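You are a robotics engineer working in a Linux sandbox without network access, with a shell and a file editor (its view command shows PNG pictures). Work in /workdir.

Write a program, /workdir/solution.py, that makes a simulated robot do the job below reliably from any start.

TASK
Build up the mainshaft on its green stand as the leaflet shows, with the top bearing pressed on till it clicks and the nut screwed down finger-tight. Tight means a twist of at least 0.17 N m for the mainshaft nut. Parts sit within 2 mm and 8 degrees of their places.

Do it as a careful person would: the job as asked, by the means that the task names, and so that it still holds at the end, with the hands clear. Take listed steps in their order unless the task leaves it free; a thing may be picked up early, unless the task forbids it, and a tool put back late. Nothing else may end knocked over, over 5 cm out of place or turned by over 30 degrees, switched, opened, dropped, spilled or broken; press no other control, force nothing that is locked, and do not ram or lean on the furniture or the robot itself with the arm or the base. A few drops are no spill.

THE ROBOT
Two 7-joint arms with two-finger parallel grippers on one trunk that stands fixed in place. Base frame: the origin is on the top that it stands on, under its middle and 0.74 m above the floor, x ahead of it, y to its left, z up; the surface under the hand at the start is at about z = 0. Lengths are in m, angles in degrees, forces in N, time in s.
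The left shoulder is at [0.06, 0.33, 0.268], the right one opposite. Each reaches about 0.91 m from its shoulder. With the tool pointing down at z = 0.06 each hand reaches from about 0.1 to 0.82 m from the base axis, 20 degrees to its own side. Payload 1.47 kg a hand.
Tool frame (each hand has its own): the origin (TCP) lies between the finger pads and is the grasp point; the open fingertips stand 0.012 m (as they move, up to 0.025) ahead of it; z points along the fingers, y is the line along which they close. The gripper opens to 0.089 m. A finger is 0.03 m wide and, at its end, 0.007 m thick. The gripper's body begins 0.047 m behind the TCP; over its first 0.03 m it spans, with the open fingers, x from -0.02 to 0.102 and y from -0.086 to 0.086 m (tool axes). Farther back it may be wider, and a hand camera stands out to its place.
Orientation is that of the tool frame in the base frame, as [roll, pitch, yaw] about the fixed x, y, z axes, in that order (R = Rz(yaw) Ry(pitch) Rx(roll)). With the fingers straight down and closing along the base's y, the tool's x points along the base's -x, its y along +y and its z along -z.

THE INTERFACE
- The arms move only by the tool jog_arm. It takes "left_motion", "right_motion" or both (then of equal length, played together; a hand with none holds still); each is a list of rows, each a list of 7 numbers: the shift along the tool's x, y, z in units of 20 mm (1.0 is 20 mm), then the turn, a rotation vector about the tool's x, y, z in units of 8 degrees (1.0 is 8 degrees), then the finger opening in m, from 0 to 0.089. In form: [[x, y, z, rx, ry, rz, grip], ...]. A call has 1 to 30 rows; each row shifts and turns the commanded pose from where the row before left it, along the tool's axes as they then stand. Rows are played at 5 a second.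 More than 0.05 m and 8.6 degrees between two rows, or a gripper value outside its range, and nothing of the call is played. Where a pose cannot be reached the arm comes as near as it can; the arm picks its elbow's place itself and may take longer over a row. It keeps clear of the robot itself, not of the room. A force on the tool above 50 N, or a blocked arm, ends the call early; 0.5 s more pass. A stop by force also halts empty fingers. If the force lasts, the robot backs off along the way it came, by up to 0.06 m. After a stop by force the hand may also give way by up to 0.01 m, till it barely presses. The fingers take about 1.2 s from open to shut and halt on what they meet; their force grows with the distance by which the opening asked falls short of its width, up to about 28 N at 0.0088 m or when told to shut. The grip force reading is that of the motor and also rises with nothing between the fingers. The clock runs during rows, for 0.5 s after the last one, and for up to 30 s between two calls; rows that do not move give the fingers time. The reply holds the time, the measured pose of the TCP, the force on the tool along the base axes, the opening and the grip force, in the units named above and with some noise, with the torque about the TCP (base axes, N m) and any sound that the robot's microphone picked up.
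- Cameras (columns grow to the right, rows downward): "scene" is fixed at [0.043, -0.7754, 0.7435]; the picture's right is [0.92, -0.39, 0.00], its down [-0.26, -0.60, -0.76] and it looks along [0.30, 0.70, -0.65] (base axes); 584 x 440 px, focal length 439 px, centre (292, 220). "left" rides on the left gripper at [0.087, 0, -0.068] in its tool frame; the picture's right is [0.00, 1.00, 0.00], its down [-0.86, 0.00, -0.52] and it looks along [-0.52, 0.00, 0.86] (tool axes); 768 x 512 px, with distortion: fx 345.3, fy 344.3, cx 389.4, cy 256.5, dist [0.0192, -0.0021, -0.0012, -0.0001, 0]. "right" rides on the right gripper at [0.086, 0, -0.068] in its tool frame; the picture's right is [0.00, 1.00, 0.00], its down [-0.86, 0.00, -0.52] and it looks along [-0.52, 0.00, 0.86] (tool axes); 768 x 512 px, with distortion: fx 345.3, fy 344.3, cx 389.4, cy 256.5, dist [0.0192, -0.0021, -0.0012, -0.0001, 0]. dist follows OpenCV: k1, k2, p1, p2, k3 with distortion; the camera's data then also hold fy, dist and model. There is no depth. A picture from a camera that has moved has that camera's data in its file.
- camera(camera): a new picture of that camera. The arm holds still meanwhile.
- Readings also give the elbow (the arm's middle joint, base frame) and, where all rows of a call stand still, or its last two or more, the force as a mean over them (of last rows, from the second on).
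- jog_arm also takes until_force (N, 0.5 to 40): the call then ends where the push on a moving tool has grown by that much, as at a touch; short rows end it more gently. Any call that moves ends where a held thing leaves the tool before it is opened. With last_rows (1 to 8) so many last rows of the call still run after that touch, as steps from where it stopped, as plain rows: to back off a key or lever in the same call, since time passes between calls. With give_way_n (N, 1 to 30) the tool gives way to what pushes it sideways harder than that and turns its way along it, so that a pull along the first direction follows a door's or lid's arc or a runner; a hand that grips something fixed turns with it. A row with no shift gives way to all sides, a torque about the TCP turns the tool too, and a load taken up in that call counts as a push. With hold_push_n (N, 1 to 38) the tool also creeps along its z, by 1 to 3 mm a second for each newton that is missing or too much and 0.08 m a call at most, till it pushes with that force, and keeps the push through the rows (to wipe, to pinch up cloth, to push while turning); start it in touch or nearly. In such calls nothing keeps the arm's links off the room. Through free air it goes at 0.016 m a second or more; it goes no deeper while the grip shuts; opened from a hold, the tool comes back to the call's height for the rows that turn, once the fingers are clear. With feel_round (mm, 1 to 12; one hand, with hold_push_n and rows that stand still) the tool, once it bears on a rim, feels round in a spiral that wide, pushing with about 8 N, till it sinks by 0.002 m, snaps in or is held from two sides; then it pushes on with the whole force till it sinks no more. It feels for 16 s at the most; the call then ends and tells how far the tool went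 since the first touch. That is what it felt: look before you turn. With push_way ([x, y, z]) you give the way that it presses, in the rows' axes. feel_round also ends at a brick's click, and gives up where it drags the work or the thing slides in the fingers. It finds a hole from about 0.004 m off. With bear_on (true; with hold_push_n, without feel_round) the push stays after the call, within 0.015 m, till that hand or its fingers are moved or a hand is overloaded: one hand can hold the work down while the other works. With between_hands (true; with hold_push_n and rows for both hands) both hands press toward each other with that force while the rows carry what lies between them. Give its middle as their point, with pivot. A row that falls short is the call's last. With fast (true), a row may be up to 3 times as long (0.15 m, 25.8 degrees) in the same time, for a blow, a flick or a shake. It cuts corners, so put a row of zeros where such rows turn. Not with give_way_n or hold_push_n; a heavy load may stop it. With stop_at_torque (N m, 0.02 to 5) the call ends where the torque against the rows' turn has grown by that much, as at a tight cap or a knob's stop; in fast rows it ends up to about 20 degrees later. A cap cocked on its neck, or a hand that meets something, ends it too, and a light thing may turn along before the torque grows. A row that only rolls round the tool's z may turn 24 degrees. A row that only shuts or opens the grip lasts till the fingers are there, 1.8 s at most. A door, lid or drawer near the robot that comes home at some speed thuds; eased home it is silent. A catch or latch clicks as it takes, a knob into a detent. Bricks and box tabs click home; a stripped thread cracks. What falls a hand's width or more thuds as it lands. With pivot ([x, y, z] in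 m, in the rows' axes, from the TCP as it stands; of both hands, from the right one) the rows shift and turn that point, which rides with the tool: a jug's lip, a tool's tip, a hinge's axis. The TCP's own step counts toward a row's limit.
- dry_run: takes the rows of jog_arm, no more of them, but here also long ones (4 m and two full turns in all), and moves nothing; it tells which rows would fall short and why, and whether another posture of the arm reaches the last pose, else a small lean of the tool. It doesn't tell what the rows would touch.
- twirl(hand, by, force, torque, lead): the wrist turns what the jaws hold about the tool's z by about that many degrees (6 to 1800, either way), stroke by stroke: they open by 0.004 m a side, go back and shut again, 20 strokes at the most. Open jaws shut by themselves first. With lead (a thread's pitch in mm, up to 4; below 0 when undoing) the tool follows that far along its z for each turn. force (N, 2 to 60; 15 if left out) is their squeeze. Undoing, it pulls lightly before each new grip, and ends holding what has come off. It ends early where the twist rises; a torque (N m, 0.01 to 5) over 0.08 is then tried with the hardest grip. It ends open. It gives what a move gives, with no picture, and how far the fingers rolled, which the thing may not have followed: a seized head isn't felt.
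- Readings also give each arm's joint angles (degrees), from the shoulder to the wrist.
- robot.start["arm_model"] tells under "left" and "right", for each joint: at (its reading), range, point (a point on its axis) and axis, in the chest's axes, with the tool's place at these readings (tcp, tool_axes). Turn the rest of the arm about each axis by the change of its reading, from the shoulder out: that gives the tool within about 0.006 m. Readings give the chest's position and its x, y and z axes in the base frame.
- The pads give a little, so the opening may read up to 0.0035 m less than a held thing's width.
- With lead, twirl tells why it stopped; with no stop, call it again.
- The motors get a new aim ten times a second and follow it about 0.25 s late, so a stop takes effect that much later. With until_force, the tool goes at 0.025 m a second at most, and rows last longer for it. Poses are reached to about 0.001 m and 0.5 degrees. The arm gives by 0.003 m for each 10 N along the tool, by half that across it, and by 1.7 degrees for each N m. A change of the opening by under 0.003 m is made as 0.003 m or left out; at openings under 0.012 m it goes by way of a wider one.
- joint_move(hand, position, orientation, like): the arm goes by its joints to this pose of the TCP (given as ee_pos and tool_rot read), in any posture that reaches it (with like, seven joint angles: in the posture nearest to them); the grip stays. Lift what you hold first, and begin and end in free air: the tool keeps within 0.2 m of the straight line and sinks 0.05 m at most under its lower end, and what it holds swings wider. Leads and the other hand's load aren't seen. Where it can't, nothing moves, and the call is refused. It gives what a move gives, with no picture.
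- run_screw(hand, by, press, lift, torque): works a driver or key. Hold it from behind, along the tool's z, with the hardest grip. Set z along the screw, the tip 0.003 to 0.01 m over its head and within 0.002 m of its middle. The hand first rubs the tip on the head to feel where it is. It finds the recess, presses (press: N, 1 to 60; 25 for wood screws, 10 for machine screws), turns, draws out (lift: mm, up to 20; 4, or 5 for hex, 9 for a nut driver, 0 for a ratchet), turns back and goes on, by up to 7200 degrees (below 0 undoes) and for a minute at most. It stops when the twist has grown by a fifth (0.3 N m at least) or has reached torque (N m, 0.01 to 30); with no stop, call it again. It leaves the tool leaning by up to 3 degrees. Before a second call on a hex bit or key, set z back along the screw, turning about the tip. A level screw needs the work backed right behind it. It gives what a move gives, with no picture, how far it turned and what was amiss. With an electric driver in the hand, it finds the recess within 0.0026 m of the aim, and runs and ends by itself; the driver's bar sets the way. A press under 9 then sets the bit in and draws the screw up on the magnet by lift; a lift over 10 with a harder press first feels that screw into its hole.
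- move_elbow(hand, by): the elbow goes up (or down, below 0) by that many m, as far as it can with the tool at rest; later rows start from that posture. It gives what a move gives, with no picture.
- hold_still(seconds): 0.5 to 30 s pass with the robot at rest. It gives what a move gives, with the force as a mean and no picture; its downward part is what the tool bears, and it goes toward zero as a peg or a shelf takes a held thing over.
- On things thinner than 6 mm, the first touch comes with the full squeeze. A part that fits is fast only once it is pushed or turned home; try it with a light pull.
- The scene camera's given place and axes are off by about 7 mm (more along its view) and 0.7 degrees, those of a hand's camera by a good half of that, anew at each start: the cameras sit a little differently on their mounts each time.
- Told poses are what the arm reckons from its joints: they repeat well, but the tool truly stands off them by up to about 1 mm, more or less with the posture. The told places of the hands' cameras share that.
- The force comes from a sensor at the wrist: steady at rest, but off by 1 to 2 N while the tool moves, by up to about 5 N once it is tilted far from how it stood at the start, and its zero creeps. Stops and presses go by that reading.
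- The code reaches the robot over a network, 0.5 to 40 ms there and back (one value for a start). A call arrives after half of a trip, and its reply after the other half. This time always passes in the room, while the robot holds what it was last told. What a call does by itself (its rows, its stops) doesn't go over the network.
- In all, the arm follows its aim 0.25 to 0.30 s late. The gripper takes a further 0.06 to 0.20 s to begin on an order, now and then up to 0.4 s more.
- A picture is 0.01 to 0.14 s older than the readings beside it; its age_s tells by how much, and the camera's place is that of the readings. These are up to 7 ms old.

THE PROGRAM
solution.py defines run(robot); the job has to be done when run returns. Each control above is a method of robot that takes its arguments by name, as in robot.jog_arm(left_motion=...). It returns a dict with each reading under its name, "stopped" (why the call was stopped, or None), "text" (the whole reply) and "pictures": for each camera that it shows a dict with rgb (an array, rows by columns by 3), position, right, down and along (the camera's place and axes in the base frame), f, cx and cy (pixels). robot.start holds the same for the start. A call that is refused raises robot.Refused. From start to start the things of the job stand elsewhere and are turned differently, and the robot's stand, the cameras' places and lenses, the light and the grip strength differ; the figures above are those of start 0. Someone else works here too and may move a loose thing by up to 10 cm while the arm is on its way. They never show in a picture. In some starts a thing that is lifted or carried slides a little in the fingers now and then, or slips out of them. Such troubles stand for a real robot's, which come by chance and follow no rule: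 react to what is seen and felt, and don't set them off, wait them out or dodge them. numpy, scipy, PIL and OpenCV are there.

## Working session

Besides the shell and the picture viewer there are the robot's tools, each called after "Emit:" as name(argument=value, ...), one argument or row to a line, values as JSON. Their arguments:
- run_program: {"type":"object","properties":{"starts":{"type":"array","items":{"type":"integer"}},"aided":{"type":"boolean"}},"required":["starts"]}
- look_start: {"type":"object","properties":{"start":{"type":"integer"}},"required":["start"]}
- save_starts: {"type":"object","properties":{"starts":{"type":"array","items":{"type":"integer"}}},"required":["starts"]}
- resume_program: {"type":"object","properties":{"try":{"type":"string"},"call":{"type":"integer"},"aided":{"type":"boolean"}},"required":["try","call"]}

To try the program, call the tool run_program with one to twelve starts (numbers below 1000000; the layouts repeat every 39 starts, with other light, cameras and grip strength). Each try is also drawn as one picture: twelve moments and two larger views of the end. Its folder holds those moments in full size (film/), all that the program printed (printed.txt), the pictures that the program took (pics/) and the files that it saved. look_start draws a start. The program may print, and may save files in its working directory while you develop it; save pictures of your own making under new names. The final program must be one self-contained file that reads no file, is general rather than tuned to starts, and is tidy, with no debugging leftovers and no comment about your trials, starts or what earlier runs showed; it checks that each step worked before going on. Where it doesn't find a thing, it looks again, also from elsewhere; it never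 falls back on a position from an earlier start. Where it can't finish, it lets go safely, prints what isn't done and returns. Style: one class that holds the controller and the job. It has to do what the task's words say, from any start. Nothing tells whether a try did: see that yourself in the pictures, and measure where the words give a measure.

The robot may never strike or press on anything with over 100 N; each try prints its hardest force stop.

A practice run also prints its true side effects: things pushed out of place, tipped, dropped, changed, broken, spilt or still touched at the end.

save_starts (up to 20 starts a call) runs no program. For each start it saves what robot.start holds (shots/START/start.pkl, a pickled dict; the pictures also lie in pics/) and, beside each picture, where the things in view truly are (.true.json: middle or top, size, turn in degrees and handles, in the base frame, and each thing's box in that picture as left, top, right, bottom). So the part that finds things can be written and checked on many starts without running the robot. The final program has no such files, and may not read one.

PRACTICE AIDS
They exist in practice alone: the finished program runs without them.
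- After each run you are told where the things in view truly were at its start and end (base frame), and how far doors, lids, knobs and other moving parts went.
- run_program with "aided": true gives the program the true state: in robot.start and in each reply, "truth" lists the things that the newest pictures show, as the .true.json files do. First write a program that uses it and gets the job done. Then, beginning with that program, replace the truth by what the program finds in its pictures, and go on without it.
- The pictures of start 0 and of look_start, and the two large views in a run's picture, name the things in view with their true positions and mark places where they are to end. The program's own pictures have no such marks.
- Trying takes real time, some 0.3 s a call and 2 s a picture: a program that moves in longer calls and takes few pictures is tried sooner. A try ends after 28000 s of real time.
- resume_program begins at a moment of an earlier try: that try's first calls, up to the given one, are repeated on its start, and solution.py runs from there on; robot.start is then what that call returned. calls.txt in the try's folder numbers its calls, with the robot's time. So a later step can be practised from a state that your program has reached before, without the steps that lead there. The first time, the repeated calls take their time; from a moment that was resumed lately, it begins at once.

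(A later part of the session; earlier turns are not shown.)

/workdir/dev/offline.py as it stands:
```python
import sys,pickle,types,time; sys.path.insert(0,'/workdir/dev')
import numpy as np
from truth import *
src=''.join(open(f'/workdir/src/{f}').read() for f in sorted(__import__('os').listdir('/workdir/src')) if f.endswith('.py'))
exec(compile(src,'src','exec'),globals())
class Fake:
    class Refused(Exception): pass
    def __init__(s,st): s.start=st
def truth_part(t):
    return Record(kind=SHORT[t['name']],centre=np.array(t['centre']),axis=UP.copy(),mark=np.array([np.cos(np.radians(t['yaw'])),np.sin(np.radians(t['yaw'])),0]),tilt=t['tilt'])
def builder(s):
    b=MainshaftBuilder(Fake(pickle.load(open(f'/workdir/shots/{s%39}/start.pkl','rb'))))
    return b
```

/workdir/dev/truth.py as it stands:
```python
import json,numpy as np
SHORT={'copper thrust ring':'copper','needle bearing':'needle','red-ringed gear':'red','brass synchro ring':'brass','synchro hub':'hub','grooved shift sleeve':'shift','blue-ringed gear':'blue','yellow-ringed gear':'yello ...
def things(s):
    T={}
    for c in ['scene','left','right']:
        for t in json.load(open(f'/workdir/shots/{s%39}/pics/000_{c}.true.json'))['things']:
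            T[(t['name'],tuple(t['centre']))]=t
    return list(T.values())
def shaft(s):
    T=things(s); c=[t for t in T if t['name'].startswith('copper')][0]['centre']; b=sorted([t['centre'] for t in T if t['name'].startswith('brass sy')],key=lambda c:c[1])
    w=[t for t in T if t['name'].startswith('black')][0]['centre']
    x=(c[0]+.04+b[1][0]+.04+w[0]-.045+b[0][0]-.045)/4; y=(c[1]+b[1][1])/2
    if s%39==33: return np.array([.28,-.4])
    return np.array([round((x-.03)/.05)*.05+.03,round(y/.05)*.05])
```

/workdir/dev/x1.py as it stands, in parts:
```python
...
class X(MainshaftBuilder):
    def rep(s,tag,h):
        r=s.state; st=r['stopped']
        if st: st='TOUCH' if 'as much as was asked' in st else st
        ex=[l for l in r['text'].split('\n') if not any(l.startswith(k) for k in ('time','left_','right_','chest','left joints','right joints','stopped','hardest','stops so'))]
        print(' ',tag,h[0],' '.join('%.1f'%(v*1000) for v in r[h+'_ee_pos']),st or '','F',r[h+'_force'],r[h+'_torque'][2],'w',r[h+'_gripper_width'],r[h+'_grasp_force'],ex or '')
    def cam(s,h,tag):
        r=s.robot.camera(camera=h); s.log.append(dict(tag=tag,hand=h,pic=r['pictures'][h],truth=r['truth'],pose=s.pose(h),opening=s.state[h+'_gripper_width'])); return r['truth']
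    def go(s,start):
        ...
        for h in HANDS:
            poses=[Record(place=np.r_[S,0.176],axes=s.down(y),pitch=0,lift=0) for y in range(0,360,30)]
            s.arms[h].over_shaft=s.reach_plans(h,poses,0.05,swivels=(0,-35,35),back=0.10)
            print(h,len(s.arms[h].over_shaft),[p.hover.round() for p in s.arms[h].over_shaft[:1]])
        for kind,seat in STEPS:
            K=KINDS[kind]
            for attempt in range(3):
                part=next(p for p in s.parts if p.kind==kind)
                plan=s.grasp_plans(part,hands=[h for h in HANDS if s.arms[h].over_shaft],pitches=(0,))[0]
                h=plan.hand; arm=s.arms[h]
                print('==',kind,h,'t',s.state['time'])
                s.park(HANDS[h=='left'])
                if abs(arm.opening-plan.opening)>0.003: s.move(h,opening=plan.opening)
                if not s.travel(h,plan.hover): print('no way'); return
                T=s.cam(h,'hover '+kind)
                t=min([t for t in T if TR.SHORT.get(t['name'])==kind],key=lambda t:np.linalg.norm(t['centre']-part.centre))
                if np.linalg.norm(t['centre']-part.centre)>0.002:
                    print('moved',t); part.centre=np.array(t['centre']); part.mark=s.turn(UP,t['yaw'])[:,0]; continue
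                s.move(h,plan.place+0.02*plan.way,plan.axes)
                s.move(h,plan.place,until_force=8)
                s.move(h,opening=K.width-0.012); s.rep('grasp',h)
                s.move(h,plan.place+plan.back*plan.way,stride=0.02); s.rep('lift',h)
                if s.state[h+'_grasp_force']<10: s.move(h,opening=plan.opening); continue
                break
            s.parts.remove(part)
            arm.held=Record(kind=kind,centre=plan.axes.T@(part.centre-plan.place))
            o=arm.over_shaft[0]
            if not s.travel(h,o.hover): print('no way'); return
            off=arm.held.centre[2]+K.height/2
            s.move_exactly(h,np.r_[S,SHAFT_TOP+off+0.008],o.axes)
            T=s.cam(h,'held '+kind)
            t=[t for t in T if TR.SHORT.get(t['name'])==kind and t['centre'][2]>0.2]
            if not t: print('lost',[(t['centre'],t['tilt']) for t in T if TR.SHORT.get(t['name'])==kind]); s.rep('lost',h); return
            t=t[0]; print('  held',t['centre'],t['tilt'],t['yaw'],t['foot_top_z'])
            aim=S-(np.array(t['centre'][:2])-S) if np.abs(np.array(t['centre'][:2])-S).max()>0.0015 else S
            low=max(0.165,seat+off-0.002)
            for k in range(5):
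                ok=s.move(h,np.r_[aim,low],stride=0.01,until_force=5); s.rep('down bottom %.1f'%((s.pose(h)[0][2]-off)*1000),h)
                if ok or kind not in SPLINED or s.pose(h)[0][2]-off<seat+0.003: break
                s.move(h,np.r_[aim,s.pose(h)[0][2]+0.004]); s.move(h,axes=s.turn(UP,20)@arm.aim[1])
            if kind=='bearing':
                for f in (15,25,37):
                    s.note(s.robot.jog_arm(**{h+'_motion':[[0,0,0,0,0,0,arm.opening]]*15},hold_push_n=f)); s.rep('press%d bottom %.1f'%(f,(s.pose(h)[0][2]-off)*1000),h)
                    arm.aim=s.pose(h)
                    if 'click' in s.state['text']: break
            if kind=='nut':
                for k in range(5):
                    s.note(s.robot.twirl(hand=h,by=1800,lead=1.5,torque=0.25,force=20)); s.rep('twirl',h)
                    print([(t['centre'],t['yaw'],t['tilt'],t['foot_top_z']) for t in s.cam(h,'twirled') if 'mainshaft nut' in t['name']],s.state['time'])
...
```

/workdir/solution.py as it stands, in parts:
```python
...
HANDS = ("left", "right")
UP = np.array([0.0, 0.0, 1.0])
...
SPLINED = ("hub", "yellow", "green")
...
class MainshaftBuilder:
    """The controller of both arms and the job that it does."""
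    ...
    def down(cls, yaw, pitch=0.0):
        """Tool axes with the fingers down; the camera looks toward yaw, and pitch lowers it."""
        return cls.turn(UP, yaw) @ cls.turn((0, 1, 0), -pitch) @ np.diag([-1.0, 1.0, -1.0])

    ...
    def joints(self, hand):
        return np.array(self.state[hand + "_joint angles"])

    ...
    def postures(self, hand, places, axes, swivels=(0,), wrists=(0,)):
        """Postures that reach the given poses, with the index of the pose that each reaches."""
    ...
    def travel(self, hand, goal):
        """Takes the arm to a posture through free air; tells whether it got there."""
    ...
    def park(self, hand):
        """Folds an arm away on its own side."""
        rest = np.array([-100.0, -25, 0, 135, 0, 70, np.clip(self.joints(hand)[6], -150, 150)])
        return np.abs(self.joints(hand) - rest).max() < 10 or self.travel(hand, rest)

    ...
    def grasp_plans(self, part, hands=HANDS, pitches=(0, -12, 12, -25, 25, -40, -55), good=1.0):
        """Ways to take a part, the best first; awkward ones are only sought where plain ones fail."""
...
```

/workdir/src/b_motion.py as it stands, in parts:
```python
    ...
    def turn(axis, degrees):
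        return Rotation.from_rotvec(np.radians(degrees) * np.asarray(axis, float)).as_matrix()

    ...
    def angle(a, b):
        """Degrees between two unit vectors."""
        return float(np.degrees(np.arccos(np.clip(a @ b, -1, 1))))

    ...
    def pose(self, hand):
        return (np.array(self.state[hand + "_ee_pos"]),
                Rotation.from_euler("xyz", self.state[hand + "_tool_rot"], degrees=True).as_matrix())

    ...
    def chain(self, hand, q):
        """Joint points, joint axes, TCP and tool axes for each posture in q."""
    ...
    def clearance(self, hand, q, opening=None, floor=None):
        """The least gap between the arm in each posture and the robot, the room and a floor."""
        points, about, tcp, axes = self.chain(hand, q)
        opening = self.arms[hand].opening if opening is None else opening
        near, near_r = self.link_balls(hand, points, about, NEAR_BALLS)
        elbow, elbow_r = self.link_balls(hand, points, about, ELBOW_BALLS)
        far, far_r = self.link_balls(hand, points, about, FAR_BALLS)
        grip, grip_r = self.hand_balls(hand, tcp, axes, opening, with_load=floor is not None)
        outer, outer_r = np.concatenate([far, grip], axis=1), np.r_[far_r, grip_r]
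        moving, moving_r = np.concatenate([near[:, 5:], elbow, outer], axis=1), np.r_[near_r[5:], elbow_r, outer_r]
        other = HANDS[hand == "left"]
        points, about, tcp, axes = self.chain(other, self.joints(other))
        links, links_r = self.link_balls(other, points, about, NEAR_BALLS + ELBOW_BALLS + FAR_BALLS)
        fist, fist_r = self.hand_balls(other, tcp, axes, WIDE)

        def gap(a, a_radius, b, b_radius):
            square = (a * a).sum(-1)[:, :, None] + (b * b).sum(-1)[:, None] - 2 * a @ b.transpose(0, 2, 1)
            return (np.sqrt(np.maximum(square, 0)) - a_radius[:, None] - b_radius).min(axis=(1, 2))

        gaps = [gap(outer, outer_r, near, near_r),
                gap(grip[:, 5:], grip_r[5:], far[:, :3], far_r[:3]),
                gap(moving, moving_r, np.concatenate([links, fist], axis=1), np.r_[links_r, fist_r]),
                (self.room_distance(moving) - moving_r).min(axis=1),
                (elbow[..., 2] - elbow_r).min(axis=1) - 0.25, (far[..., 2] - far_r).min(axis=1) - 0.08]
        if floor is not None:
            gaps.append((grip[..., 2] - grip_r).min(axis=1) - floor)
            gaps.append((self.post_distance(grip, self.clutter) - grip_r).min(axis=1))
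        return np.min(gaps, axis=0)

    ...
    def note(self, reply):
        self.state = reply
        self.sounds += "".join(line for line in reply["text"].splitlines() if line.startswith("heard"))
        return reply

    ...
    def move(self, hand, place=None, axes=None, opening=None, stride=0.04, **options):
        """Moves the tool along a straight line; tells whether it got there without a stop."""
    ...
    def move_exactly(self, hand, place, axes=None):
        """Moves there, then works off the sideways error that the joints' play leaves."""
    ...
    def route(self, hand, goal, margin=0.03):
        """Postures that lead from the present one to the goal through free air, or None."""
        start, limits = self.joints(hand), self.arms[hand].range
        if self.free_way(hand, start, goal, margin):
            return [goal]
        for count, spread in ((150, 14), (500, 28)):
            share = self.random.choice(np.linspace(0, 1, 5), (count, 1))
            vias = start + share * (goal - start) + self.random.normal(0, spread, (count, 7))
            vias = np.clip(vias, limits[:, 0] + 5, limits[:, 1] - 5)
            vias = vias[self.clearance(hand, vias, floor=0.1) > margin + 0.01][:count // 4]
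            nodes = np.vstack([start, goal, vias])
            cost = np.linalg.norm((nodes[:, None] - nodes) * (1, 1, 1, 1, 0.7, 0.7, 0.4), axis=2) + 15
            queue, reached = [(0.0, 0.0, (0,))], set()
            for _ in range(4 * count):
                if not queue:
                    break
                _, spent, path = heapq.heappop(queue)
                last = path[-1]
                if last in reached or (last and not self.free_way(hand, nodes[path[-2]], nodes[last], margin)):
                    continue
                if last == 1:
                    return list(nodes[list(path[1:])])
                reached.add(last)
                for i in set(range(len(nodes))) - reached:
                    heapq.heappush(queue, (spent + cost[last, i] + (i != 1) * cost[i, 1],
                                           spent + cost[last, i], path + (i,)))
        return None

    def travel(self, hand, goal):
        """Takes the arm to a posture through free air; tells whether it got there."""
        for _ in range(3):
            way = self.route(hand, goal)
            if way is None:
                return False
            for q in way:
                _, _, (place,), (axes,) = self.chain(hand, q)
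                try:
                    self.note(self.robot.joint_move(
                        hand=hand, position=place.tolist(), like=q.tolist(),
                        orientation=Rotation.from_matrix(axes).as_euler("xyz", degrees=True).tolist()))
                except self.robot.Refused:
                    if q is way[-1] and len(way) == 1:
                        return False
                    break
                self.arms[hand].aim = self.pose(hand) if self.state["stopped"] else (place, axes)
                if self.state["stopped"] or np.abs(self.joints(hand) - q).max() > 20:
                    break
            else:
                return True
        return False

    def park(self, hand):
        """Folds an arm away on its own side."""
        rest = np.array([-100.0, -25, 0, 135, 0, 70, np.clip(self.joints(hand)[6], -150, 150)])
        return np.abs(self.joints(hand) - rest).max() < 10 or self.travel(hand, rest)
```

Emit:
resume_program(
  try="010_start23",
  call=125,
)

```text
start 23: the program ran to its end; ended at 156 s after 11 calls; force stops 0; side effects: ms sleeve is still touched; picture: runs/011_start23/film.png
truly, at the start (base frame, m): copper thrust ring middle [0.256, -0.164, 0.019], turned -89.0 degrees; needle bearing middle [0.36, 0.12, 0.022], turned 148.0 degrees; red-ringed gear middle [0.416, -0.018, 0.013], turned -113.0 degrees; brass synchro ring middle [0.24, 0.07, 0.02], turned -57.0 degrees; synchro hub middle [0.115, 0.038, 0.009], turned -3.0 degrees; grooved shift sleeve middle [0.044, 0.16, 0.012], turned 107.0 degrees; brass synchro ring middle [0.342, -0.247, 0.02], turned -23.0 degrees; needle bearing middle [0.143, -0.158, 0.013], turned -33.0 degrees; blue-ringed gear middle [0.234,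 -0.468, 0.013], turned 33.0 degrees; yellow-ringed gear middle [0.258, 0.161, 0.018], turned 150.0 degrees; distance sleeve middle [0.427, 0.24, 0.015], turned 33.0 degrees; green-ringed gear middle [0.053, -0.125, 0.008], turned 20.0 degrees; black lock washer middle [0.325, 0.24, 0.019], turned 53.0 degrees; mainshaft bearing middle [0.377, -0.439, 0.007], turned 17.0 degrees; mainshaft nut middle [0.306, 0.074, 0.016], turned -32.0 degrees; mainshaft leaflet middle [0.599, -0.112, 0.133], turned -87.0 degrees
truly, at the end (base frame, m): copper thrust ring middle [0.28, -0.05, 0.056], turned 50.0 degrees; needle bearing middle [0.28, -0.05, 0.071], turned 178.0 degrees; red-ringed gear middle [0.28, -0.05, 0.071], turned -118.0 degrees; brass synchro ring middle [0.28, -0.05, 0.081], turned 64.0 degrees; grooved shift sleeve middle [0.211, -0.151, 0.252], turned 148.0 degrees; brass synchro ring middle [0.342, -0.247, 0.02], turned -23.0 degrees; needle bearing middle [0.143, -0.158, 0.013], turned -33.0 degrees; blue-ringed gear middle [0.234, -0.468, 0.013], turned 33.0 degrees; yellow-ringed gear middle [0.258, 0.161, 0.018], turned 150.0 degrees; distance sleeve middle [0.427, 0.24, 0.015], turned 33.0 degrees; green-ringed gear middle [0.053, -0.125, 0.008], turned 20.0 degrees; black lock washer middle [0.325, 0.24, 0.019], turned 53.0 degrees; mainshaft bearing middle [0.377, -0.439, 0.007], turned 17.0 degrees; mainshaft nut middle [0.306, 0.074, 0.016], turned -32.0 degrees; right gear board middle [0.342, -0.247, 0.009], turned -89.0 degrees; left gear board middle [0.325, 0.155, 0.009], turned -90.0 degrees
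[ 98.6 -11.9  -7.  144.1  83.  -20.8  72.9] [ 0.204  -0.1351  0.2663] [ -95.3  -24.9   -4.   134.9   -2.    70.2 -138.7]
refused [ 60.  -7.   0. 117.   0.  70. 150.] it found no way there; nothing moved
refused [ 79.  -9.  -4. 131.  42.  25. 111.] it found no way there; nothing moved
refused [ 60.  -7.   0. 117.   0.  70. 150.] it found no way there; nothing moved
refused [  60.   -7.    0.  117.    0.   70. -150.] it found no way there; nothing moved
refused [ 60.  -7.   0. 117.   0.  70. 170.] it found no way there; nothing moved
refused [  60.   -7.    0.  117.    0.   70. -170.] it found no way there; nothing moved
refused [ 90.  -4.   0. 113.   0.  71.   0.] it found no way there; nothing moved
refused [ 80.  -4.   0. 113.   0.  71. 150.] it found no way there; nothing moved
refused [-100.  -25.    0.  135.    0.   70. -150.] it found no way there; nothing moved
every row is in reach
left hand would fall short: row 8 (row 8: the arm would meet the robot's body; short by 0.031 m and 0.0 degrees; no clear posture reaches the last pose from here; it does with the tool turned by [-5.0, 8.0, -12.0] degrees about the base axes) ['stopped', 'text', 'left hand would fall short', 'pictures']
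```

```bash
cd /workdir; cat > t.py <<'E'
exec(open('dev/offline.py').read())
b=builder(23); b.stand=shaft(23); h='left'
b.state=dict(b.state); b.state['right_joint angles']=[ -95.3,-24.9,-4.,134.9,-2.,70.2,-138.7]
q=np.array([98.6,-11.9,-7.,144.1,83.,-20.8,72.9])
p,a,t,R=b.chain(h,q); print(p.round(3),t,R.round(2)); print(b.clearance(h,q))
E
python3 t.py
```

```text
[[[ 0.06   0.33   0.268]
  [ 0.06   0.33   0.268]
  [ 0.069  0.39   0.555]
  [ 0.068  0.338  0.565]
  [ 0.054  0.033  0.392]
  [ 0.054  0.033  0.392]
  [ 0.156 -0.026  0.356]]] [[ 0.20321446 -0.13535844  0.2656272 ]] [[[ 0.39  0.86  0.32]
  [ 0.68 -0.04 -0.73]
  [-0.62  0.5  -0.61]]]
[0.05163498]
```

```bash
cd /workdir; cat src/*.py > solution.py; cat >> solution.py <<'E'
def run(robot):
    import re
    s=MainshaftBuilder(robot); s.stand=np.array([.28,-.05]); h='left'
    s.park('right')
    q,_=s.postures(h,np.array([.3,.1,.3]),s.down(180)); print(s.travel(h,q[0]),s.joints(h))
    home=s.arms[h].aim
    for z in (0.03,0.15,0.3):
        for y in (0.15,0.1,0.05,0,-0.05,-0.1,-0.15,-0.2):
            s.arms[h].aim=home
            a=np.array([0.24,y,z]); R=home[1]
            rows=s.rows(h,a,R,0.04,1.0); s.arms[h].aim=(a,R)
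            rows+=s.rows(h,a-[0.28,0,0],R,0.04,0.01001)
            t=robot.dry_run(left_motion=rows)['text']
            m=re.search(r'row (\d+)',t)
            if m:
                n=int(m.group(1)); p=a-[0.01*(n-1),0,0]
                q,_=s.postures(h,p,R)
                print(z,y,'x=%.2f'%p[0],re.search(r'\(row \d+: ([^;]*;[^;]*)',t).group(1)[4:70], s.clearance(h,q,0.04).round(3))
            else: print(z,y,t)
E
```

```text
(no output)
```

Emit:
run_program(
  starts=[23],
  aided=true,
)

```text
start 23: the program ran to its end; ended at 10 s after 27 calls; force stops 0; side effects: none; picture: runs/012_start23/film.png
truly, at the start (base frame, m): copper thrust ring middle [0.256, -0.164, 0.019], turned -89.0 degrees; needle bearing middle [0.36, 0.12, 0.022], turned 148.0 degrees; red-ringed gear middle [0.416, -0.018, 0.013], turned -113.0 degrees; brass synchro ring middle [0.24, 0.07, 0.02], turned -57.0 degrees; synchro hub middle [0.115, 0.038, 0.009], turned -3.0 degrees; grooved shift sleeve middle [0.044, 0.16, 0.012], turned 107.0 degrees; brass synchro ring middle [0.342, -0.247, 0.02], turned -23.0 degrees; needle bearing middle [0.143, -0.158, 0.013], turned -33.0 degrees; blue-ringed gear middle [0.234, -0.468, 0.013], turned 33.0 degrees; yellow-ringed gear middle [0.258, 0.161, 0.018], turned 150.0 degrees; distance sleeve middle [0.427, 0.24, 0.015], turned 33.0 degrees; green-ringed gear middle [0.053, -0.125, 0.008], turned 20.0 degrees; black lock washer middle [0.325, 0.24, 0.019], turned 53.0 degrees; mainshaft bearing middle [0.377, -0.439, 0.007], turned 17.0 degrees; mainshaft nut middle [0.306, 0.074, 0.016], turned -32.0 degrees; mainshaft leaflet middle [0.599, -0.112, 0.133], turned -87.0 degrees
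truly, at the end (base frame, m): copper thrust ring middle [0.256, -0.164, 0.019], turned -89.0 degrees; needle bearing middle [0.36, 0.12, 0.022], turned 148.0 degrees; red-ringed gear middle [0.416, -0.018, 0.013], turned -113.0 degrees; brass synchro ring middle [0.24, 0.07, 0.02], turned -57.0 degrees; synchro hub middle [0.115, 0.038, 0.009], turned -3.0 degrees; grooved shift sleeve middle [0.044, 0.16, 0.012], turned 107.0 degrees; brass synchro ring middle [0.342, -0.247, 0.02], turned -23.0 degrees; needle bearing middle [0.143, -0.158, 0.013], turned -33.0 degrees; blue-ringed gear middle [0.234, -0.468, 0.013], turned 33.0 degrees; yellow-ringed gear middle [0.258, 0.161, 0.018], turned 150.0 degrees; distance sleeve middle [0.427, 0.24, 0.015], turned 33.0 degrees; green-ringed gear middle [0.053, -0.125, 0.008], turned 20.0 degrees; black lock washer middle [0.325, 0.24, 0.019], turned 53.0 degrees; mainshaft bearing middle [0.377, -0.439, 0.007], turned 17.0 degrees; mainshaft nut middle [0.306, 0.074, 0.016], turned -32.0 degrees; left gear board middle [0.325, 0.155, 0.009], turned -90.0 degrees
True [ 41.7 -28.7   1.8 132.    0.6  76.7  43.3]
0.03 0.15 every row is in reach
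0.03 0.1 x=0.03 arm would meet the robot's body; short by 0.012 m and 0.0 degrees [-0.005]
0.03 0.05 x=0.06 arm would meet the robot's body; short by 0.01 m and 0.0 degrees [-0.027]
0.03 0 x=0.06 arm would meet the robot's body; short by 0.012 m and 0.0 degrees [-0.028]
0.03 -0.05 x=0.06 arm would meet the robot's body; short by 0.01 m and 0.0 degrees [-0.027]
0.03 -0.1 x=0.04 arm would meet the robot's body; short by 0.004 m and 0.0 degrees [-0.001]
0.03 -0.15 every row is in reach
0.03 -0.2 x=0.12 arm would meet the robot's body; short by 0.011 m and 0.0 degrees [0.024]
0.15 0.15 every row is in reach
0.15 0.1 x=-0.02 arm would meet the robot's body; short by 0.01 m and 0.0 degrees [0.011]
0.15 0.05 x=0.02 arm would meet the robot's body; short by 0.005 m and 0.0 degrees [-0.001]
0.15 0 x=0.03 arm would meet the robot's body; short by 0.011 m and 0.0 degrees [0.009]
0.15 -0.05 x=0.02 arm would meet the robot's body; short by 0.005 m and 0.0 degrees [-0.001]
0.15 -0.1 x=-0.02 arm would meet the robot's body; short by 0.01 m and 0.0 degrees [0.]
0.15 -0.15 every row is in reach
0.15 -0.2 x=0.18 arm would meet the other arm; short by 0.01 m and 0.0 degrees [0.026]
0.3 0.15 every row is in reach
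0.3 0.1 every row is in reach
0.3 0.05 x=-0.02 arm would meet the robot's body; short by 0.006 m and 0.0 degrees [-0.008]
0.3 0 x=-0.01 arm would meet the robot's body; short by 0.012 m and 0.0 degrees [0.003]
0.3 -0.05 x=-0.02 arm would meet the robot's body; short by 0.006 m and 0.0 degrees [-0.008]
0.3 -0.1 every row is in reach
0.3 -0.15 x=0.17 arm would meet the other arm; short by 0.01 m and 0.0 degrees [0.038]
0.3 -0.2 x=0.19 arm would meet the other arm; short by 0.012 m and 0.0 degrees [0.012]
```

```bash
cd /workdir; python3 - <<'E'
s=open('src/b_motion.py').read()
old=s[s.index("        for count, spread in ((150, 14), (500, 28)):"):s.index("            vias = np.clip(vias")]
new='''        for count, spread in ((200, (10, 15, 0, 15, 0, 0, 0)), (400, (25, 25, 0, 25, 0, 8, 30)), (500, (25,) * 7)):
            aside = self.random.normal(0, spread, (count, 7))
            aside[:, 5] -= aside[:, 1] + aside[:, 3]
            vias = start + self.random.choice(np.linspace(0, 1, 5), (count, 1)) * (goal - start) + aside
'''
s=s.replace(old,new)
s=s.replace("np.r_[links_r, fist_r]),\n","np.r_[links_r, fist_r]) - 0.025,\n")
old=s[s.index("    def travel("):s.index("    def park(")]
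new='''    def swing_to(self, hand, q):
        """Moves by the joints to a posture; where that is refused, jogs part of the way."""
        arm = self.arms[hand]
        _, _, (place,), (axes,) = self.chain(hand, q)
        try:
            self.note(self.robot.joint_move(
                hand=hand, position=place.tolist(), like=q.tolist(),
                orientation=Rotation.from_matrix(axes).as_euler("xyz", degrees=True).tolist()))
        except self.robot.Refused:
            print("refused", self.joints(hand), q.round())  # DEBUG
            _, _, places, turns = self.chain(hand, np.linspace(self.joints(hand), q, 9)[1:4])
            if not all(self.move(hand, *pose) for pose in zip(places, turns)):
                arm.aim = self.pose(hand)
            return False
        arm.aim = self.pose(hand) if self.state["stopped"] else (place, axes)
        return not self.state["stopped"] and np.abs(self.joints(hand) - q).max() < 20

    def travel(self, hand, goal):
        """Takes the arm to a posture through free air; tells whether it got there."""
        for _ in range(4):
            way = self.route(hand, goal)
            if way is None:
                return False
            if all(self.swing_to(hand, q) for q in way):
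                return True
        return False

'''
s=s.replace(old,new)
open('src/b_motion.py','w').write(s)
s=open('dev/x1.py').read()
s=s.replace("o=arm.over_shaft[0]","o=min(arm.over_shaft,key=lambda o:o.cost+abs(o.hover[6]-np.clip(s.joints(h)[6],-70,70))/200)")
old=s[s.index("            for k in range(5):\n                ok="):s.index("            if kind=='bearing'")]
new='''            def dn():
                ok=s.move(h,np.r_[aim,low],stride=0.01,until_force=5); s.rep('down bottom %.1f'%((s.pose(h)[0][2]-off)*1000),h)
                return ok or s.pose(h)[0][2]-off<max(seat+0.003,0.164)
            def tw(a):
                s.move(h,np.r_[aim,0.177+off]); s.move(h,axes=s.turn(UP,a)@o.axes); s.move_exactly(h,np.r_[aim,0.177+off])
            if not dn() and kind in SPLINED:
                zs=[s.pose(h)[0][2]]
                for a in (20,-20):
                    tw(a)
                    if dn(): break
                    zs.append(s.pose(h)[0][2])
                else:
                    best=np.degrees(np.angle(-(np.array(zs)*np.exp(1j*np.radians([0,120,-120]))).sum()))/6
                    print('  best',best,t['yaw']+best)
                    for a in (0,4,-4):
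                        tw(best+a)
                        if dn(): break
'''
s=s.replace(old,new)
open('dev/x1.py','w').write(s)
E
cat src/*.py dev/x1.py > solution.py
```

```text
(no output)
```

Emit:
run_program(
  starts=[23],
  aided=true,
)

```text
start 23: the program ran to its end; ended at 147 s after 124 calls; force stops 0; side effects: none; picture: runs/013_start23/film.png
truly, at the start (base frame, m): copper thrust ring middle [0.256, -0.164, 0.019], turned -89.0 degrees; needle bearing middle [0.36, 0.12, 0.022], turned 148.0 degrees; red-ringed gear middle [0.416, -0.018, 0.013], turned -113.0 degrees; brass synchro ring middle [0.24, 0.07, 0.02], turned -57.0 degrees; synchro hub middle [0.115, 0.038, 0.009], turned -3.0 degrees; grooved shift sleeve middle [0.044, 0.16, 0.012], turned 107.0 degrees; brass synchro ring middle [0.342, -0.247, 0.02], turned -23.0 degrees; needle bearing middle [0.143, -0.158, 0.013], turned -33.0 degrees; blue-ringed gear middle [0.234, -0.468, 0.013], turned 33.0 degrees; yellow-ringed gear middle [0.258, 0.161, 0.018], turned 150.0 degrees; distance sleeve middle [0.427, 0.24, 0.015], turned 33.0 degrees; green-ringed gear middle [0.053, -0.125, 0.008], turned 20.0 degrees; black lock washer middle [0.325, 0.24, 0.019], turned 53.0 degrees; mainshaft bearing middle [0.377, -0.439, 0.007], turned 17.0 degrees; mainshaft nut middle [0.306, 0.074, 0.016], turned -32.0 degrees; mainshaft leaflet middle [0.599, -0.112, 0.133], turned -87.0 degrees
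truly, at the end (base frame, m): red-ringed gear middle [0.281, -0.051, 0.071], turned 147.0 degrees; brass synchro ring middle [0.281, -0.051, 0.081], turned -56.0 degrees; synchro hub middle [0.28, -0.05, 0.093], turned -31.0 degrees; grooved shift sleeve middle [0.044, 0.16, 0.012], turned 107.0 degrees; brass synchro ring middle [0.342, -0.247, 0.02], turned -23.0 degrees; needle bearing middle [0.143, -0.158, 0.013], turned -33.0 degrees; blue-ringed gear middle [0.234, -0.468, 0.013], turned 33.0 degrees; yellow-ringed gear middle [0.258, 0.161, 0.018], turned 150.0 degrees; green-ringed gear middle [0.053, -0.125, 0.008], turned 20.0 degrees; black lock washer middle [0.325, 0.24, 0.019], turned 53.0 degrees; mainshaft bearing middle [0.377, -0.439, 0.007], turned 17.0 degrees; mainshaft nut middle [0.306, 0.074, 0.016], turned -32.0 degrees; pump cover middle [0.29, 0.53, 0.069], turned -90.0 degrees; brass wear plate middle [0.29, 0.53, 0.055], turned -90.0 degrees; flange nut middle [0.29, 0.474, 0.082], turned -90.0 degrees
]
right 35 [array([  52.,  -24.,   -0.,  132.,    0.,   72., -128.])]
== copper left t 9.5
  grasp l 256.0 -163.7 40.2  F [0.1, 0.2, 0.1] -0.01 w 0.0408 27.5 
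  lift l 255.5 -163.6 119.5  F [0.4, -0.1, -0.4] 0.0 w 0.0408 27.3 
  held [0.28, -0.05, 0.217] 0 -74.0 [0.215, 0.219]
  down bottom 141.8 l 280.1 -50.0 164.5  F [0.0, 0.0, -0.3] 0.0 w 0.0408 27.6 
  released l 280.1 -49.9 164.5  F [0.0, 0.1, -0.2] 0.0 w 0.0516 0.1 
  -> [([0.28, -0.05, 0.056], 0, -84.0, [0.054, 0.058])] seat 0.054
== needle left t 33.6
  grasp l 359.6 120.1 46.6  F [0.1, -0.1, 0.4] 0.0 w 0.0308 28.1 
  lift l 359.4 120.0 126.5  F [0.3, -0.2, -0.1] 0.0 w 0.0308 28.0 
  held [0.281, -0.05, 0.229] 0 88.0 [0.216, 0.242]
  down bottom 128.0 l 280.2 -50.0 165.6  F [0.1, 0.0, -0.4] 0.0 w 0.0308 28.1 
  released l 280.2 -50.0 165.6  F [0.0, 0.1, 0.0] 0.0 w 0.0408 0.0 
  -> [([0.28, -0.05, 0.071], 0, 87.0, [0.058, 0.084])] seat 0.058
== red left t 58.1
  grasp l 415.6 -18.1 29.8  F [0.2, 0.2, 0.8] -0.02 w 0.0564 28.6 
  lift l 415.4 -17.7 109.3  F [0.0, 0.2, -2.9] 0.0 w 0.0564 27.6 
  held [0.28, -0.05, 0.229] 0 142.0 [0.216, 0.242]
  down bottom 136.2 l 279.6 -49.9 165.6  F [0.1, 0.0, -2.6] 0.01 w 0.0564 27.9 
  released l 279.6 -49.9 165.7  F [0.1, -0.1, 0.0] 0.01 w 0.0672 0.1 
  -> [([0.281, -0.051, 0.071], 0, 147.0, [0.058, 0.084])] seat 0.058
== brass left t 79.9
  grasp l 239.9 70.3 38.2  F [0.0, 0.2, 0.6] 0.0 w 0.0504 28.0 
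  lift l 240.4 70.5 118.5  F [0.0, 0.0, -0.6] 0.0 w 0.0504 28.3 
  held [0.28, -0.05, 0.219] 0 -57.0 [0.216, 0.223]
  down bottom 143.0 l 280.2 -49.7 164.6  F [-0.1, 0.0, -0.3] 0.01 w 0.0504 28.0 
  released l 280.2 -49.7 164.6  F [-0.1, -0.1, -0.1] 0.01 w 0.0604 0.1 
  -> [([0.281, -0.051, 0.081], 0, -56.0, [0.078, 0.084])] seat 0.078
== hub left t 99.4
  grasp l 115.1 38.2 30.1  F [-0.3, 0.2, -0.1] 0.01 w 0.0452 27.6 
  lift l 115.2 38.5 110.3  F [0.1, -0.2, -1.7] 0.0 w 0.0452 27.9 
  held [0.28, -0.05, 0.225] 0 -33.0 [0.216, 0.234]
  down bottom 168.4 l 280.7 -50.1 198.7 TOUCH F [0.0, 0.0, -1.6] 0.0 w 0.0452 28.2 
  down bottom 171.6 l 280.1 -49.9 201.9 TOUCH F [0.1, 0.1, -1.6] 0.0 w 0.0452 27.8 
  down bottom 172.8 l 280.2 -50.4 203.1 TOUCH F [0.1, 0.1, -1.7] 0.0 w 0.0452 28.0 
  best 2.549224050234231 -30.45077594976577
  down bottom 134.0 l 280.2 -50.1 164.3  F [0.0, 0.2, -1.4] 0.0 w 0.0452 28.1 
  released l 280.1 -50.1 164.3  F [0.1, 0.2, 0.1] 0.0 w 0.0548 0.0 
  -> [([0.28, -0.05, 0.093], 0, -31.0, [0.084, 0.102])] seat 0.084
== shift right t 141.3
no way
```

```bash
cd /workdir; cat $(ls -d runs/* | tail -1)/printed.txt | grep -v -e ' lift ' -e ' grasp '
```

```text
park True
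park True
left 33 [array([ 60.,  -7.,  -0., 117.,  -0.,  70., 150.])]
right 35 [array([  52.,  -24.,   -0.,  132.,    0.,   72., -128.])]
== copper left t 9.5
  held [0.28, -0.05, 0.217] 0 -74.0 [0.215, 0.219]
  down bottom 141.8 l 280.1 -50.0 164.5  F [0.0, 0.0, -0.3] 0.0 w 0.0408 27.6 
  released l 280.1 -49.9 164.5  F [0.0, 0.1, -0.2] 0.0 w 0.0516 0.1 
  -> [([0.28, -0.05, 0.056], 0, -84.0, [0.054, 0.058])] seat 0.054
== needle left t 33.6
  held [0.281, -0.05, 0.229] 0 88.0 [0.216, 0.242]
  down bottom 128.0 l 280.2 -50.0 165.6  F [0.1, 0.0, -0.4] 0.0 w 0.0308 28.1 
  released l 280.2 -50.0 165.6  F [0.0, 0.1, 0.0] 0.0 w 0.0408 0.0 
  -> [([0.28, -0.05, 0.071], 0, 87.0, [0.058, 0.084])] seat 0.058
== red left t 58.1
  held [0.28, -0.05, 0.229] 0 142.0 [0.216, 0.242]
  down bottom 136.2 l 279.6 -49.9 165.6  F [0.1, 0.0, -2.6] 0.01 w 0.0564 27.9 
  released l 279.6 -49.9 165.7  F [0.1, -0.1, 0.0] 0.01 w 0.0672 0.1 
  -> [([0.281, -0.051, 0.071], 0, 147.0, [0.058, 0.084])] seat 0.058
== brass left t 79.9
  held [0.28, -0.05, 0.219] 0 -57.0 [0.216, 0.223]
  down bottom 143.0 l 280.2 -49.7 164.6  F [-0.1, 0.0, -0.3] 0.01 w 0.0504 28.0 
  released l 280.2 -49.7 164.6  F [-0.1, -0.1, -0.1] 0.01 w 0.0604 0.1 
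  -> [([0.281, -0.051, 0.081], 0, -56.0, [0.078, 0.084])] seat 0.078
== hub left t 99.4
  held [0.28, -0.05, 0.225] 0 -33.0 [0.216, 0.234]
  down bottom 168.4 l 280.7 -50.1 198.7 TOUCH F [0.0, 0.0, -1.6] 0.0 w 0.0452 28.2 
  down bottom 171.6 l 280.1 -49.9 201.9 TOUCH F [0.1, 0.1, -1.6] 0.0 w 0.0452 27.8 
  down bottom 172.8 l 280.2 -50.4 203.1 TOUCH F [0.1, 0.1, -1.7] 0.0 w 0.0452 28.0 
  best 2.549224050234231 -30.45077594976577
  down bottom 134.0 l 280.2 -50.1 164.3  F [0.0, 0.2, -1.4] 0.0 w 0.0452 28.1 
  released l 280.1 -50.1 164.3  F [0.1, 0.2, 0.1] 0.0 w 0.0548 0.0 
  -> [([0.28, -0.05, 0.093], 0, -31.0, [0.084, 0.102])] seat 0.084
== shift right t 141.3
no way
```

```bash
cd /workdir; python3 - <<'E'
s=open('dev/x1.py').read()
old=s[s.index("                plan=s.grasp_plans("):s.index("                T=s.cam(h,'hover")]
new='''                for plan in s.grasp_plans(part,hands=[h for h in HANDS if s.arms[h].over_shaft],pitches=(0,),good=0.3)[:12]:
                    h=plan.hand; arm=s.arms[h]
                    s.park(HANDS[h=='left'])
                    if abs(arm.opening-plan.opening)>0.003: s.move(h,opening=plan.opening)
                    if s.travel(h,plan.hover): break
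                    print('no way',h,plan.hover.round(),plan.gap)
                else: return
                print('==',kind,h,'t',s.state['time'])
'''
s=s.replace(old,new)
open('dev/x1.py','w').write(s)
E
cat src/*.py dev/x1.py > solution.py
cat > t.py <<'E'
exec(open('dev/offline.py').read())
for s in (2,13,21,23,36,37,20,32):
    T=[t for t in things(s) if t['name'] in SHORT]
    print(s,len(T),[(SHORT[t['name']],round(min(np.hypot(t['centre'][0]-.06,abs(t['centre'][1])-.33),np.hypot(*t['centre'][:2])+.07),2)) for t in T if min(np.hypot(t['centre'][0]-.06,abs(t['centre'][1])-.33),np.hypot(*t['centre'][:2])+.07)<0.215])
E
python3 t.py
```

```text
2 15 [('brass', np.float64(0.21)), ('shift', np.float64(0.19)), ('needle', np.float64(0.18)), ('blue', np.float64(0.17)), ('bearing', np.float64(0.13)), ('nut', np.float64(0.18))]
13 15 [('copper', np.float64(0.21)), ('needle', np.float64(0.14)), ('needle', np.float64(0.09))]
21 15 [('needle', np.float64(0.17)), ('red', np.float64(0.11)), ('brass', np.float64(0.21)), ('needle', np.float64(0.14)), ('spacer', np.float64(0.13))]
23 15 [('hub', np.float64(0.19)), ('shift', np.float64(0.17)), ('needle', np.float64(0.19)), ('green', np.float64(0.21))]
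36 15 [('blue', np.float64(0.11)), ('yellow', np.float64(0.18))]
37 15 [('copper', np.float64(0.21)), ('hub', np.float64(0.21)), ('blue', np.float64(0.17)), ('yellow', np.float64(0.18))]
20 14 [('yellow', np.float64(0.14)), ('green', np.float64(0.17)), ('nut', np.float64(0.19))]
32 14 [('shift', np.float64(0.2)), ('yellow', np.float64(0.19)), ('spacer', np.float64(0.15))]
```

Emit:
run_program(
  starts=[23],
  aided=true,
)

```text
start 23: the program ran to its end; ended at 245 s after 254 calls; force stops 2, the hardest at 50 N; side effects: none; picture: runs/014_start23/film.png
truly, at the start (base frame, m): copper thrust ring middle [0.256, -0.164, 0.019], turned -89.0 degrees; needle bearing middle [0.36, 0.12, 0.022], turned 148.0 degrees; red-ringed gear middle [0.416, -0.018, 0.013], turned -113.0 degrees; brass synchro ring middle [0.24, 0.07, 0.02], turned -57.0 degrees; synchro hub middle [0.115, 0.038, 0.009], turned -3.0 degrees; grooved shift sleeve middle [0.044, 0.16, 0.012], turned 107.0 degrees; brass synchro ring middle [0.342, -0.247, 0.02], turned -23.0 degrees; needle bearing middle [0.143, -0.158, 0.013], turned -33.0 degrees; blue-ringed gear middle [0.234, -0.468, 0.013], turned 33.0 degrees; yellow-ringed gear middle [0.258, 0.161, 0.018], turned 150.0 degrees; distance sleeve middle [0.427, 0.24, 0.015], turned 33.0 degrees; green-ringed gear middle [0.053, -0.125, 0.008], turned 20.0 degrees; black lock washer middle [0.325, 0.24, 0.019], turned 53.0 degrees; mainshaft bearing middle [0.377, -0.439, 0.007], turned 17.0 degrees; mainshaft nut middle [0.306, 0.074, 0.016], turned -32.0 degrees; mainshaft leaflet middle [0.599, -0.112, 0.133], turned -87.0 degrees
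truly, at the end (base frame, m): red-ringed gear middle [0.28, -0.049, 0.071], turned 147.0 degrees; brass synchro ring middle [0.28, -0.049, 0.081], turned -57.0 degrees; synchro hub middle [0.28, -0.049, 0.093], turned -30.0 degrees; grooved shift sleeve middle [0.28, -0.05, 0.093], turned 3.0 degrees; brass synchro ring middle [0.28, -0.051, 0.105], turned -69.0 degrees; needle bearing middle [0.143, -0.158, 0.013], turned -33.0 degrees; blue-ringed gear middle [0.234, -0.468, 0.013], turned 33.0 degrees; yellow-ringed gear middle [0.258, 0.161, 0.018], turned 150.0 degrees; distance sleeve middle [0.427, 0.24, 0.015], turned 33.0 degrees; green-ringed gear middle [0.053, -0.125, 0.008], turned 20.0 degrees; black lock washer middle [0.325, 0.24, 0.019], turned 53.0 degrees; mainshaft nut middle [0.306, 0.074, 0.016], turned -32.0 degrees; right gear board middle [0.342, -0.247, 0.009], turned -89.0 degrees; left gear board middle [0.325, 0.155, 0.009], turned -90.0 degrees; mainshaft leaflet middle [0.599, -0.112, 0.133], turned -87.0 degrees
  57.  -65.   81. -128.  -75.  -74.] 0.01566549090544074
refused [ 103.3   53.7  -54.5   82.6 -132.6  -69.9 -110.1] [ 114.   57.  -65.   81. -128.  -75.  -59.]
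refused [ 103.3   53.7  -54.5   82.6 -132.6  -69.9 -110.1] [ 114.   57.  -65.   81. -128.  -75.  -59.]
refused [ 103.3   53.7  -54.5   82.6 -132.6  -69.9 -110.1] [ 114.   57.  -65.   81. -128.  -75.  -59.]
refused [ 103.3   53.7  -54.5   82.6 -132.6  -69.9 -110.1] [ 114.   57.  -65.   81. -128.  -75.  -59.]
no way left [ 114.   57.  -65.   81. -128.  -75.  -59.] 0.01566216396979451
refused [ 103.3   53.7  -54.5   82.6 -132.6  -69.9 -110.1] [ 114.   57.  -65.   81. -128.  -75.  -59.]
refused [ 103.3   53.7  -54.5   82.6 -132.6  -69.9 -110.1] [ 114.   57.  -65.   81. -128.  -75.  -59.]
refused [ 103.3   53.7  -54.5   82.6 -132.6  -69.9 -110.1] [ 114.   57.  -65.   81. -128.  -75.  -59.]
refused [ 103.3   53.7  -54.5   82.6 -132.6  -69.9 -110.1] [ 114.   57.  -65.   81. -128.  -75.  -59.]
no way left [ 114.   57.  -65.   81. -128.  -75.  -59.] 0.015662163969794286
refused [ 103.3   53.7  -54.5   82.6 -132.6  -69.9 -110.1] [ 114.   57.  -65.   81. -128.  -75.  151.]
refused [ 110.7   64.   -72.    84.6 -117.2  -79.1  -92.2] [ 114.   57.  -65.   81. -128.  -75.  151.]
refused [ 110.7   64.   -72.    84.6 -117.2  -79.1  -92.2] [ 114.   57.  -65.   81. -128.  -75.  151.]
refused [ 110.7   64.   -72.    84.6 -117.2  -79.1  -92.2] [ 114.   57.  -65.   81. -128.  -75.  151.]
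no way left [ 114.   57.  -65.   81. -128.  -75.  151.] 0.01565668932682788
refused [ 110.7   64.   -72.    84.6 -117.2  -79.1  -92.2] [ 114.   57.  -65.   81. -128.  -75.  -44.]
refused [ 110.7   64.   -72.    84.6 -117.2  -79.1  -92.2] [ 114.   57.  -65.   81. -128.  -75.  -44.]
refused [ 110.7   64.   -72.    84.6 -117.2  -79.1  -92.2] [ 114.   57.  -65.   81. -128.  -75.  -44.]
refused [ 110.7   64.   -72.    84.6 -117.2  -79.1  -92.2] [ 114.   57.  -65.   81. -128.  -75.  -44.]
no way left [ 114.   57.  -65.   81. -128.  -75.  -44.] 0.015654318406392094
refused [ 110.7   64.   -72.    84.6 -117.2  -79.1  -92.2] [ 114.   57.  -65.   81. -128.  -75.  -44.]
refused [ 110.7   64.   -72.    84.6 -117.2  -79.1  -92.2] [ 114.   57.  -65.   81. -128.  -75.  -44.]
refused [ 110.7   64.   -72.    84.6 -117.2  -79.1  -92.2] [ 114.   57.  -65.   81. -128.  -75.  -44.]
refused [ 110.7   64.   -72.    84.6 -117.2  -79.1  -92.2] [ 114.   57.  -65.   81. -128.  -75.  -44.]
no way left [ 114.   57.  -65.   81. -128.  -75.  -44.] 0.015654318406391872
```

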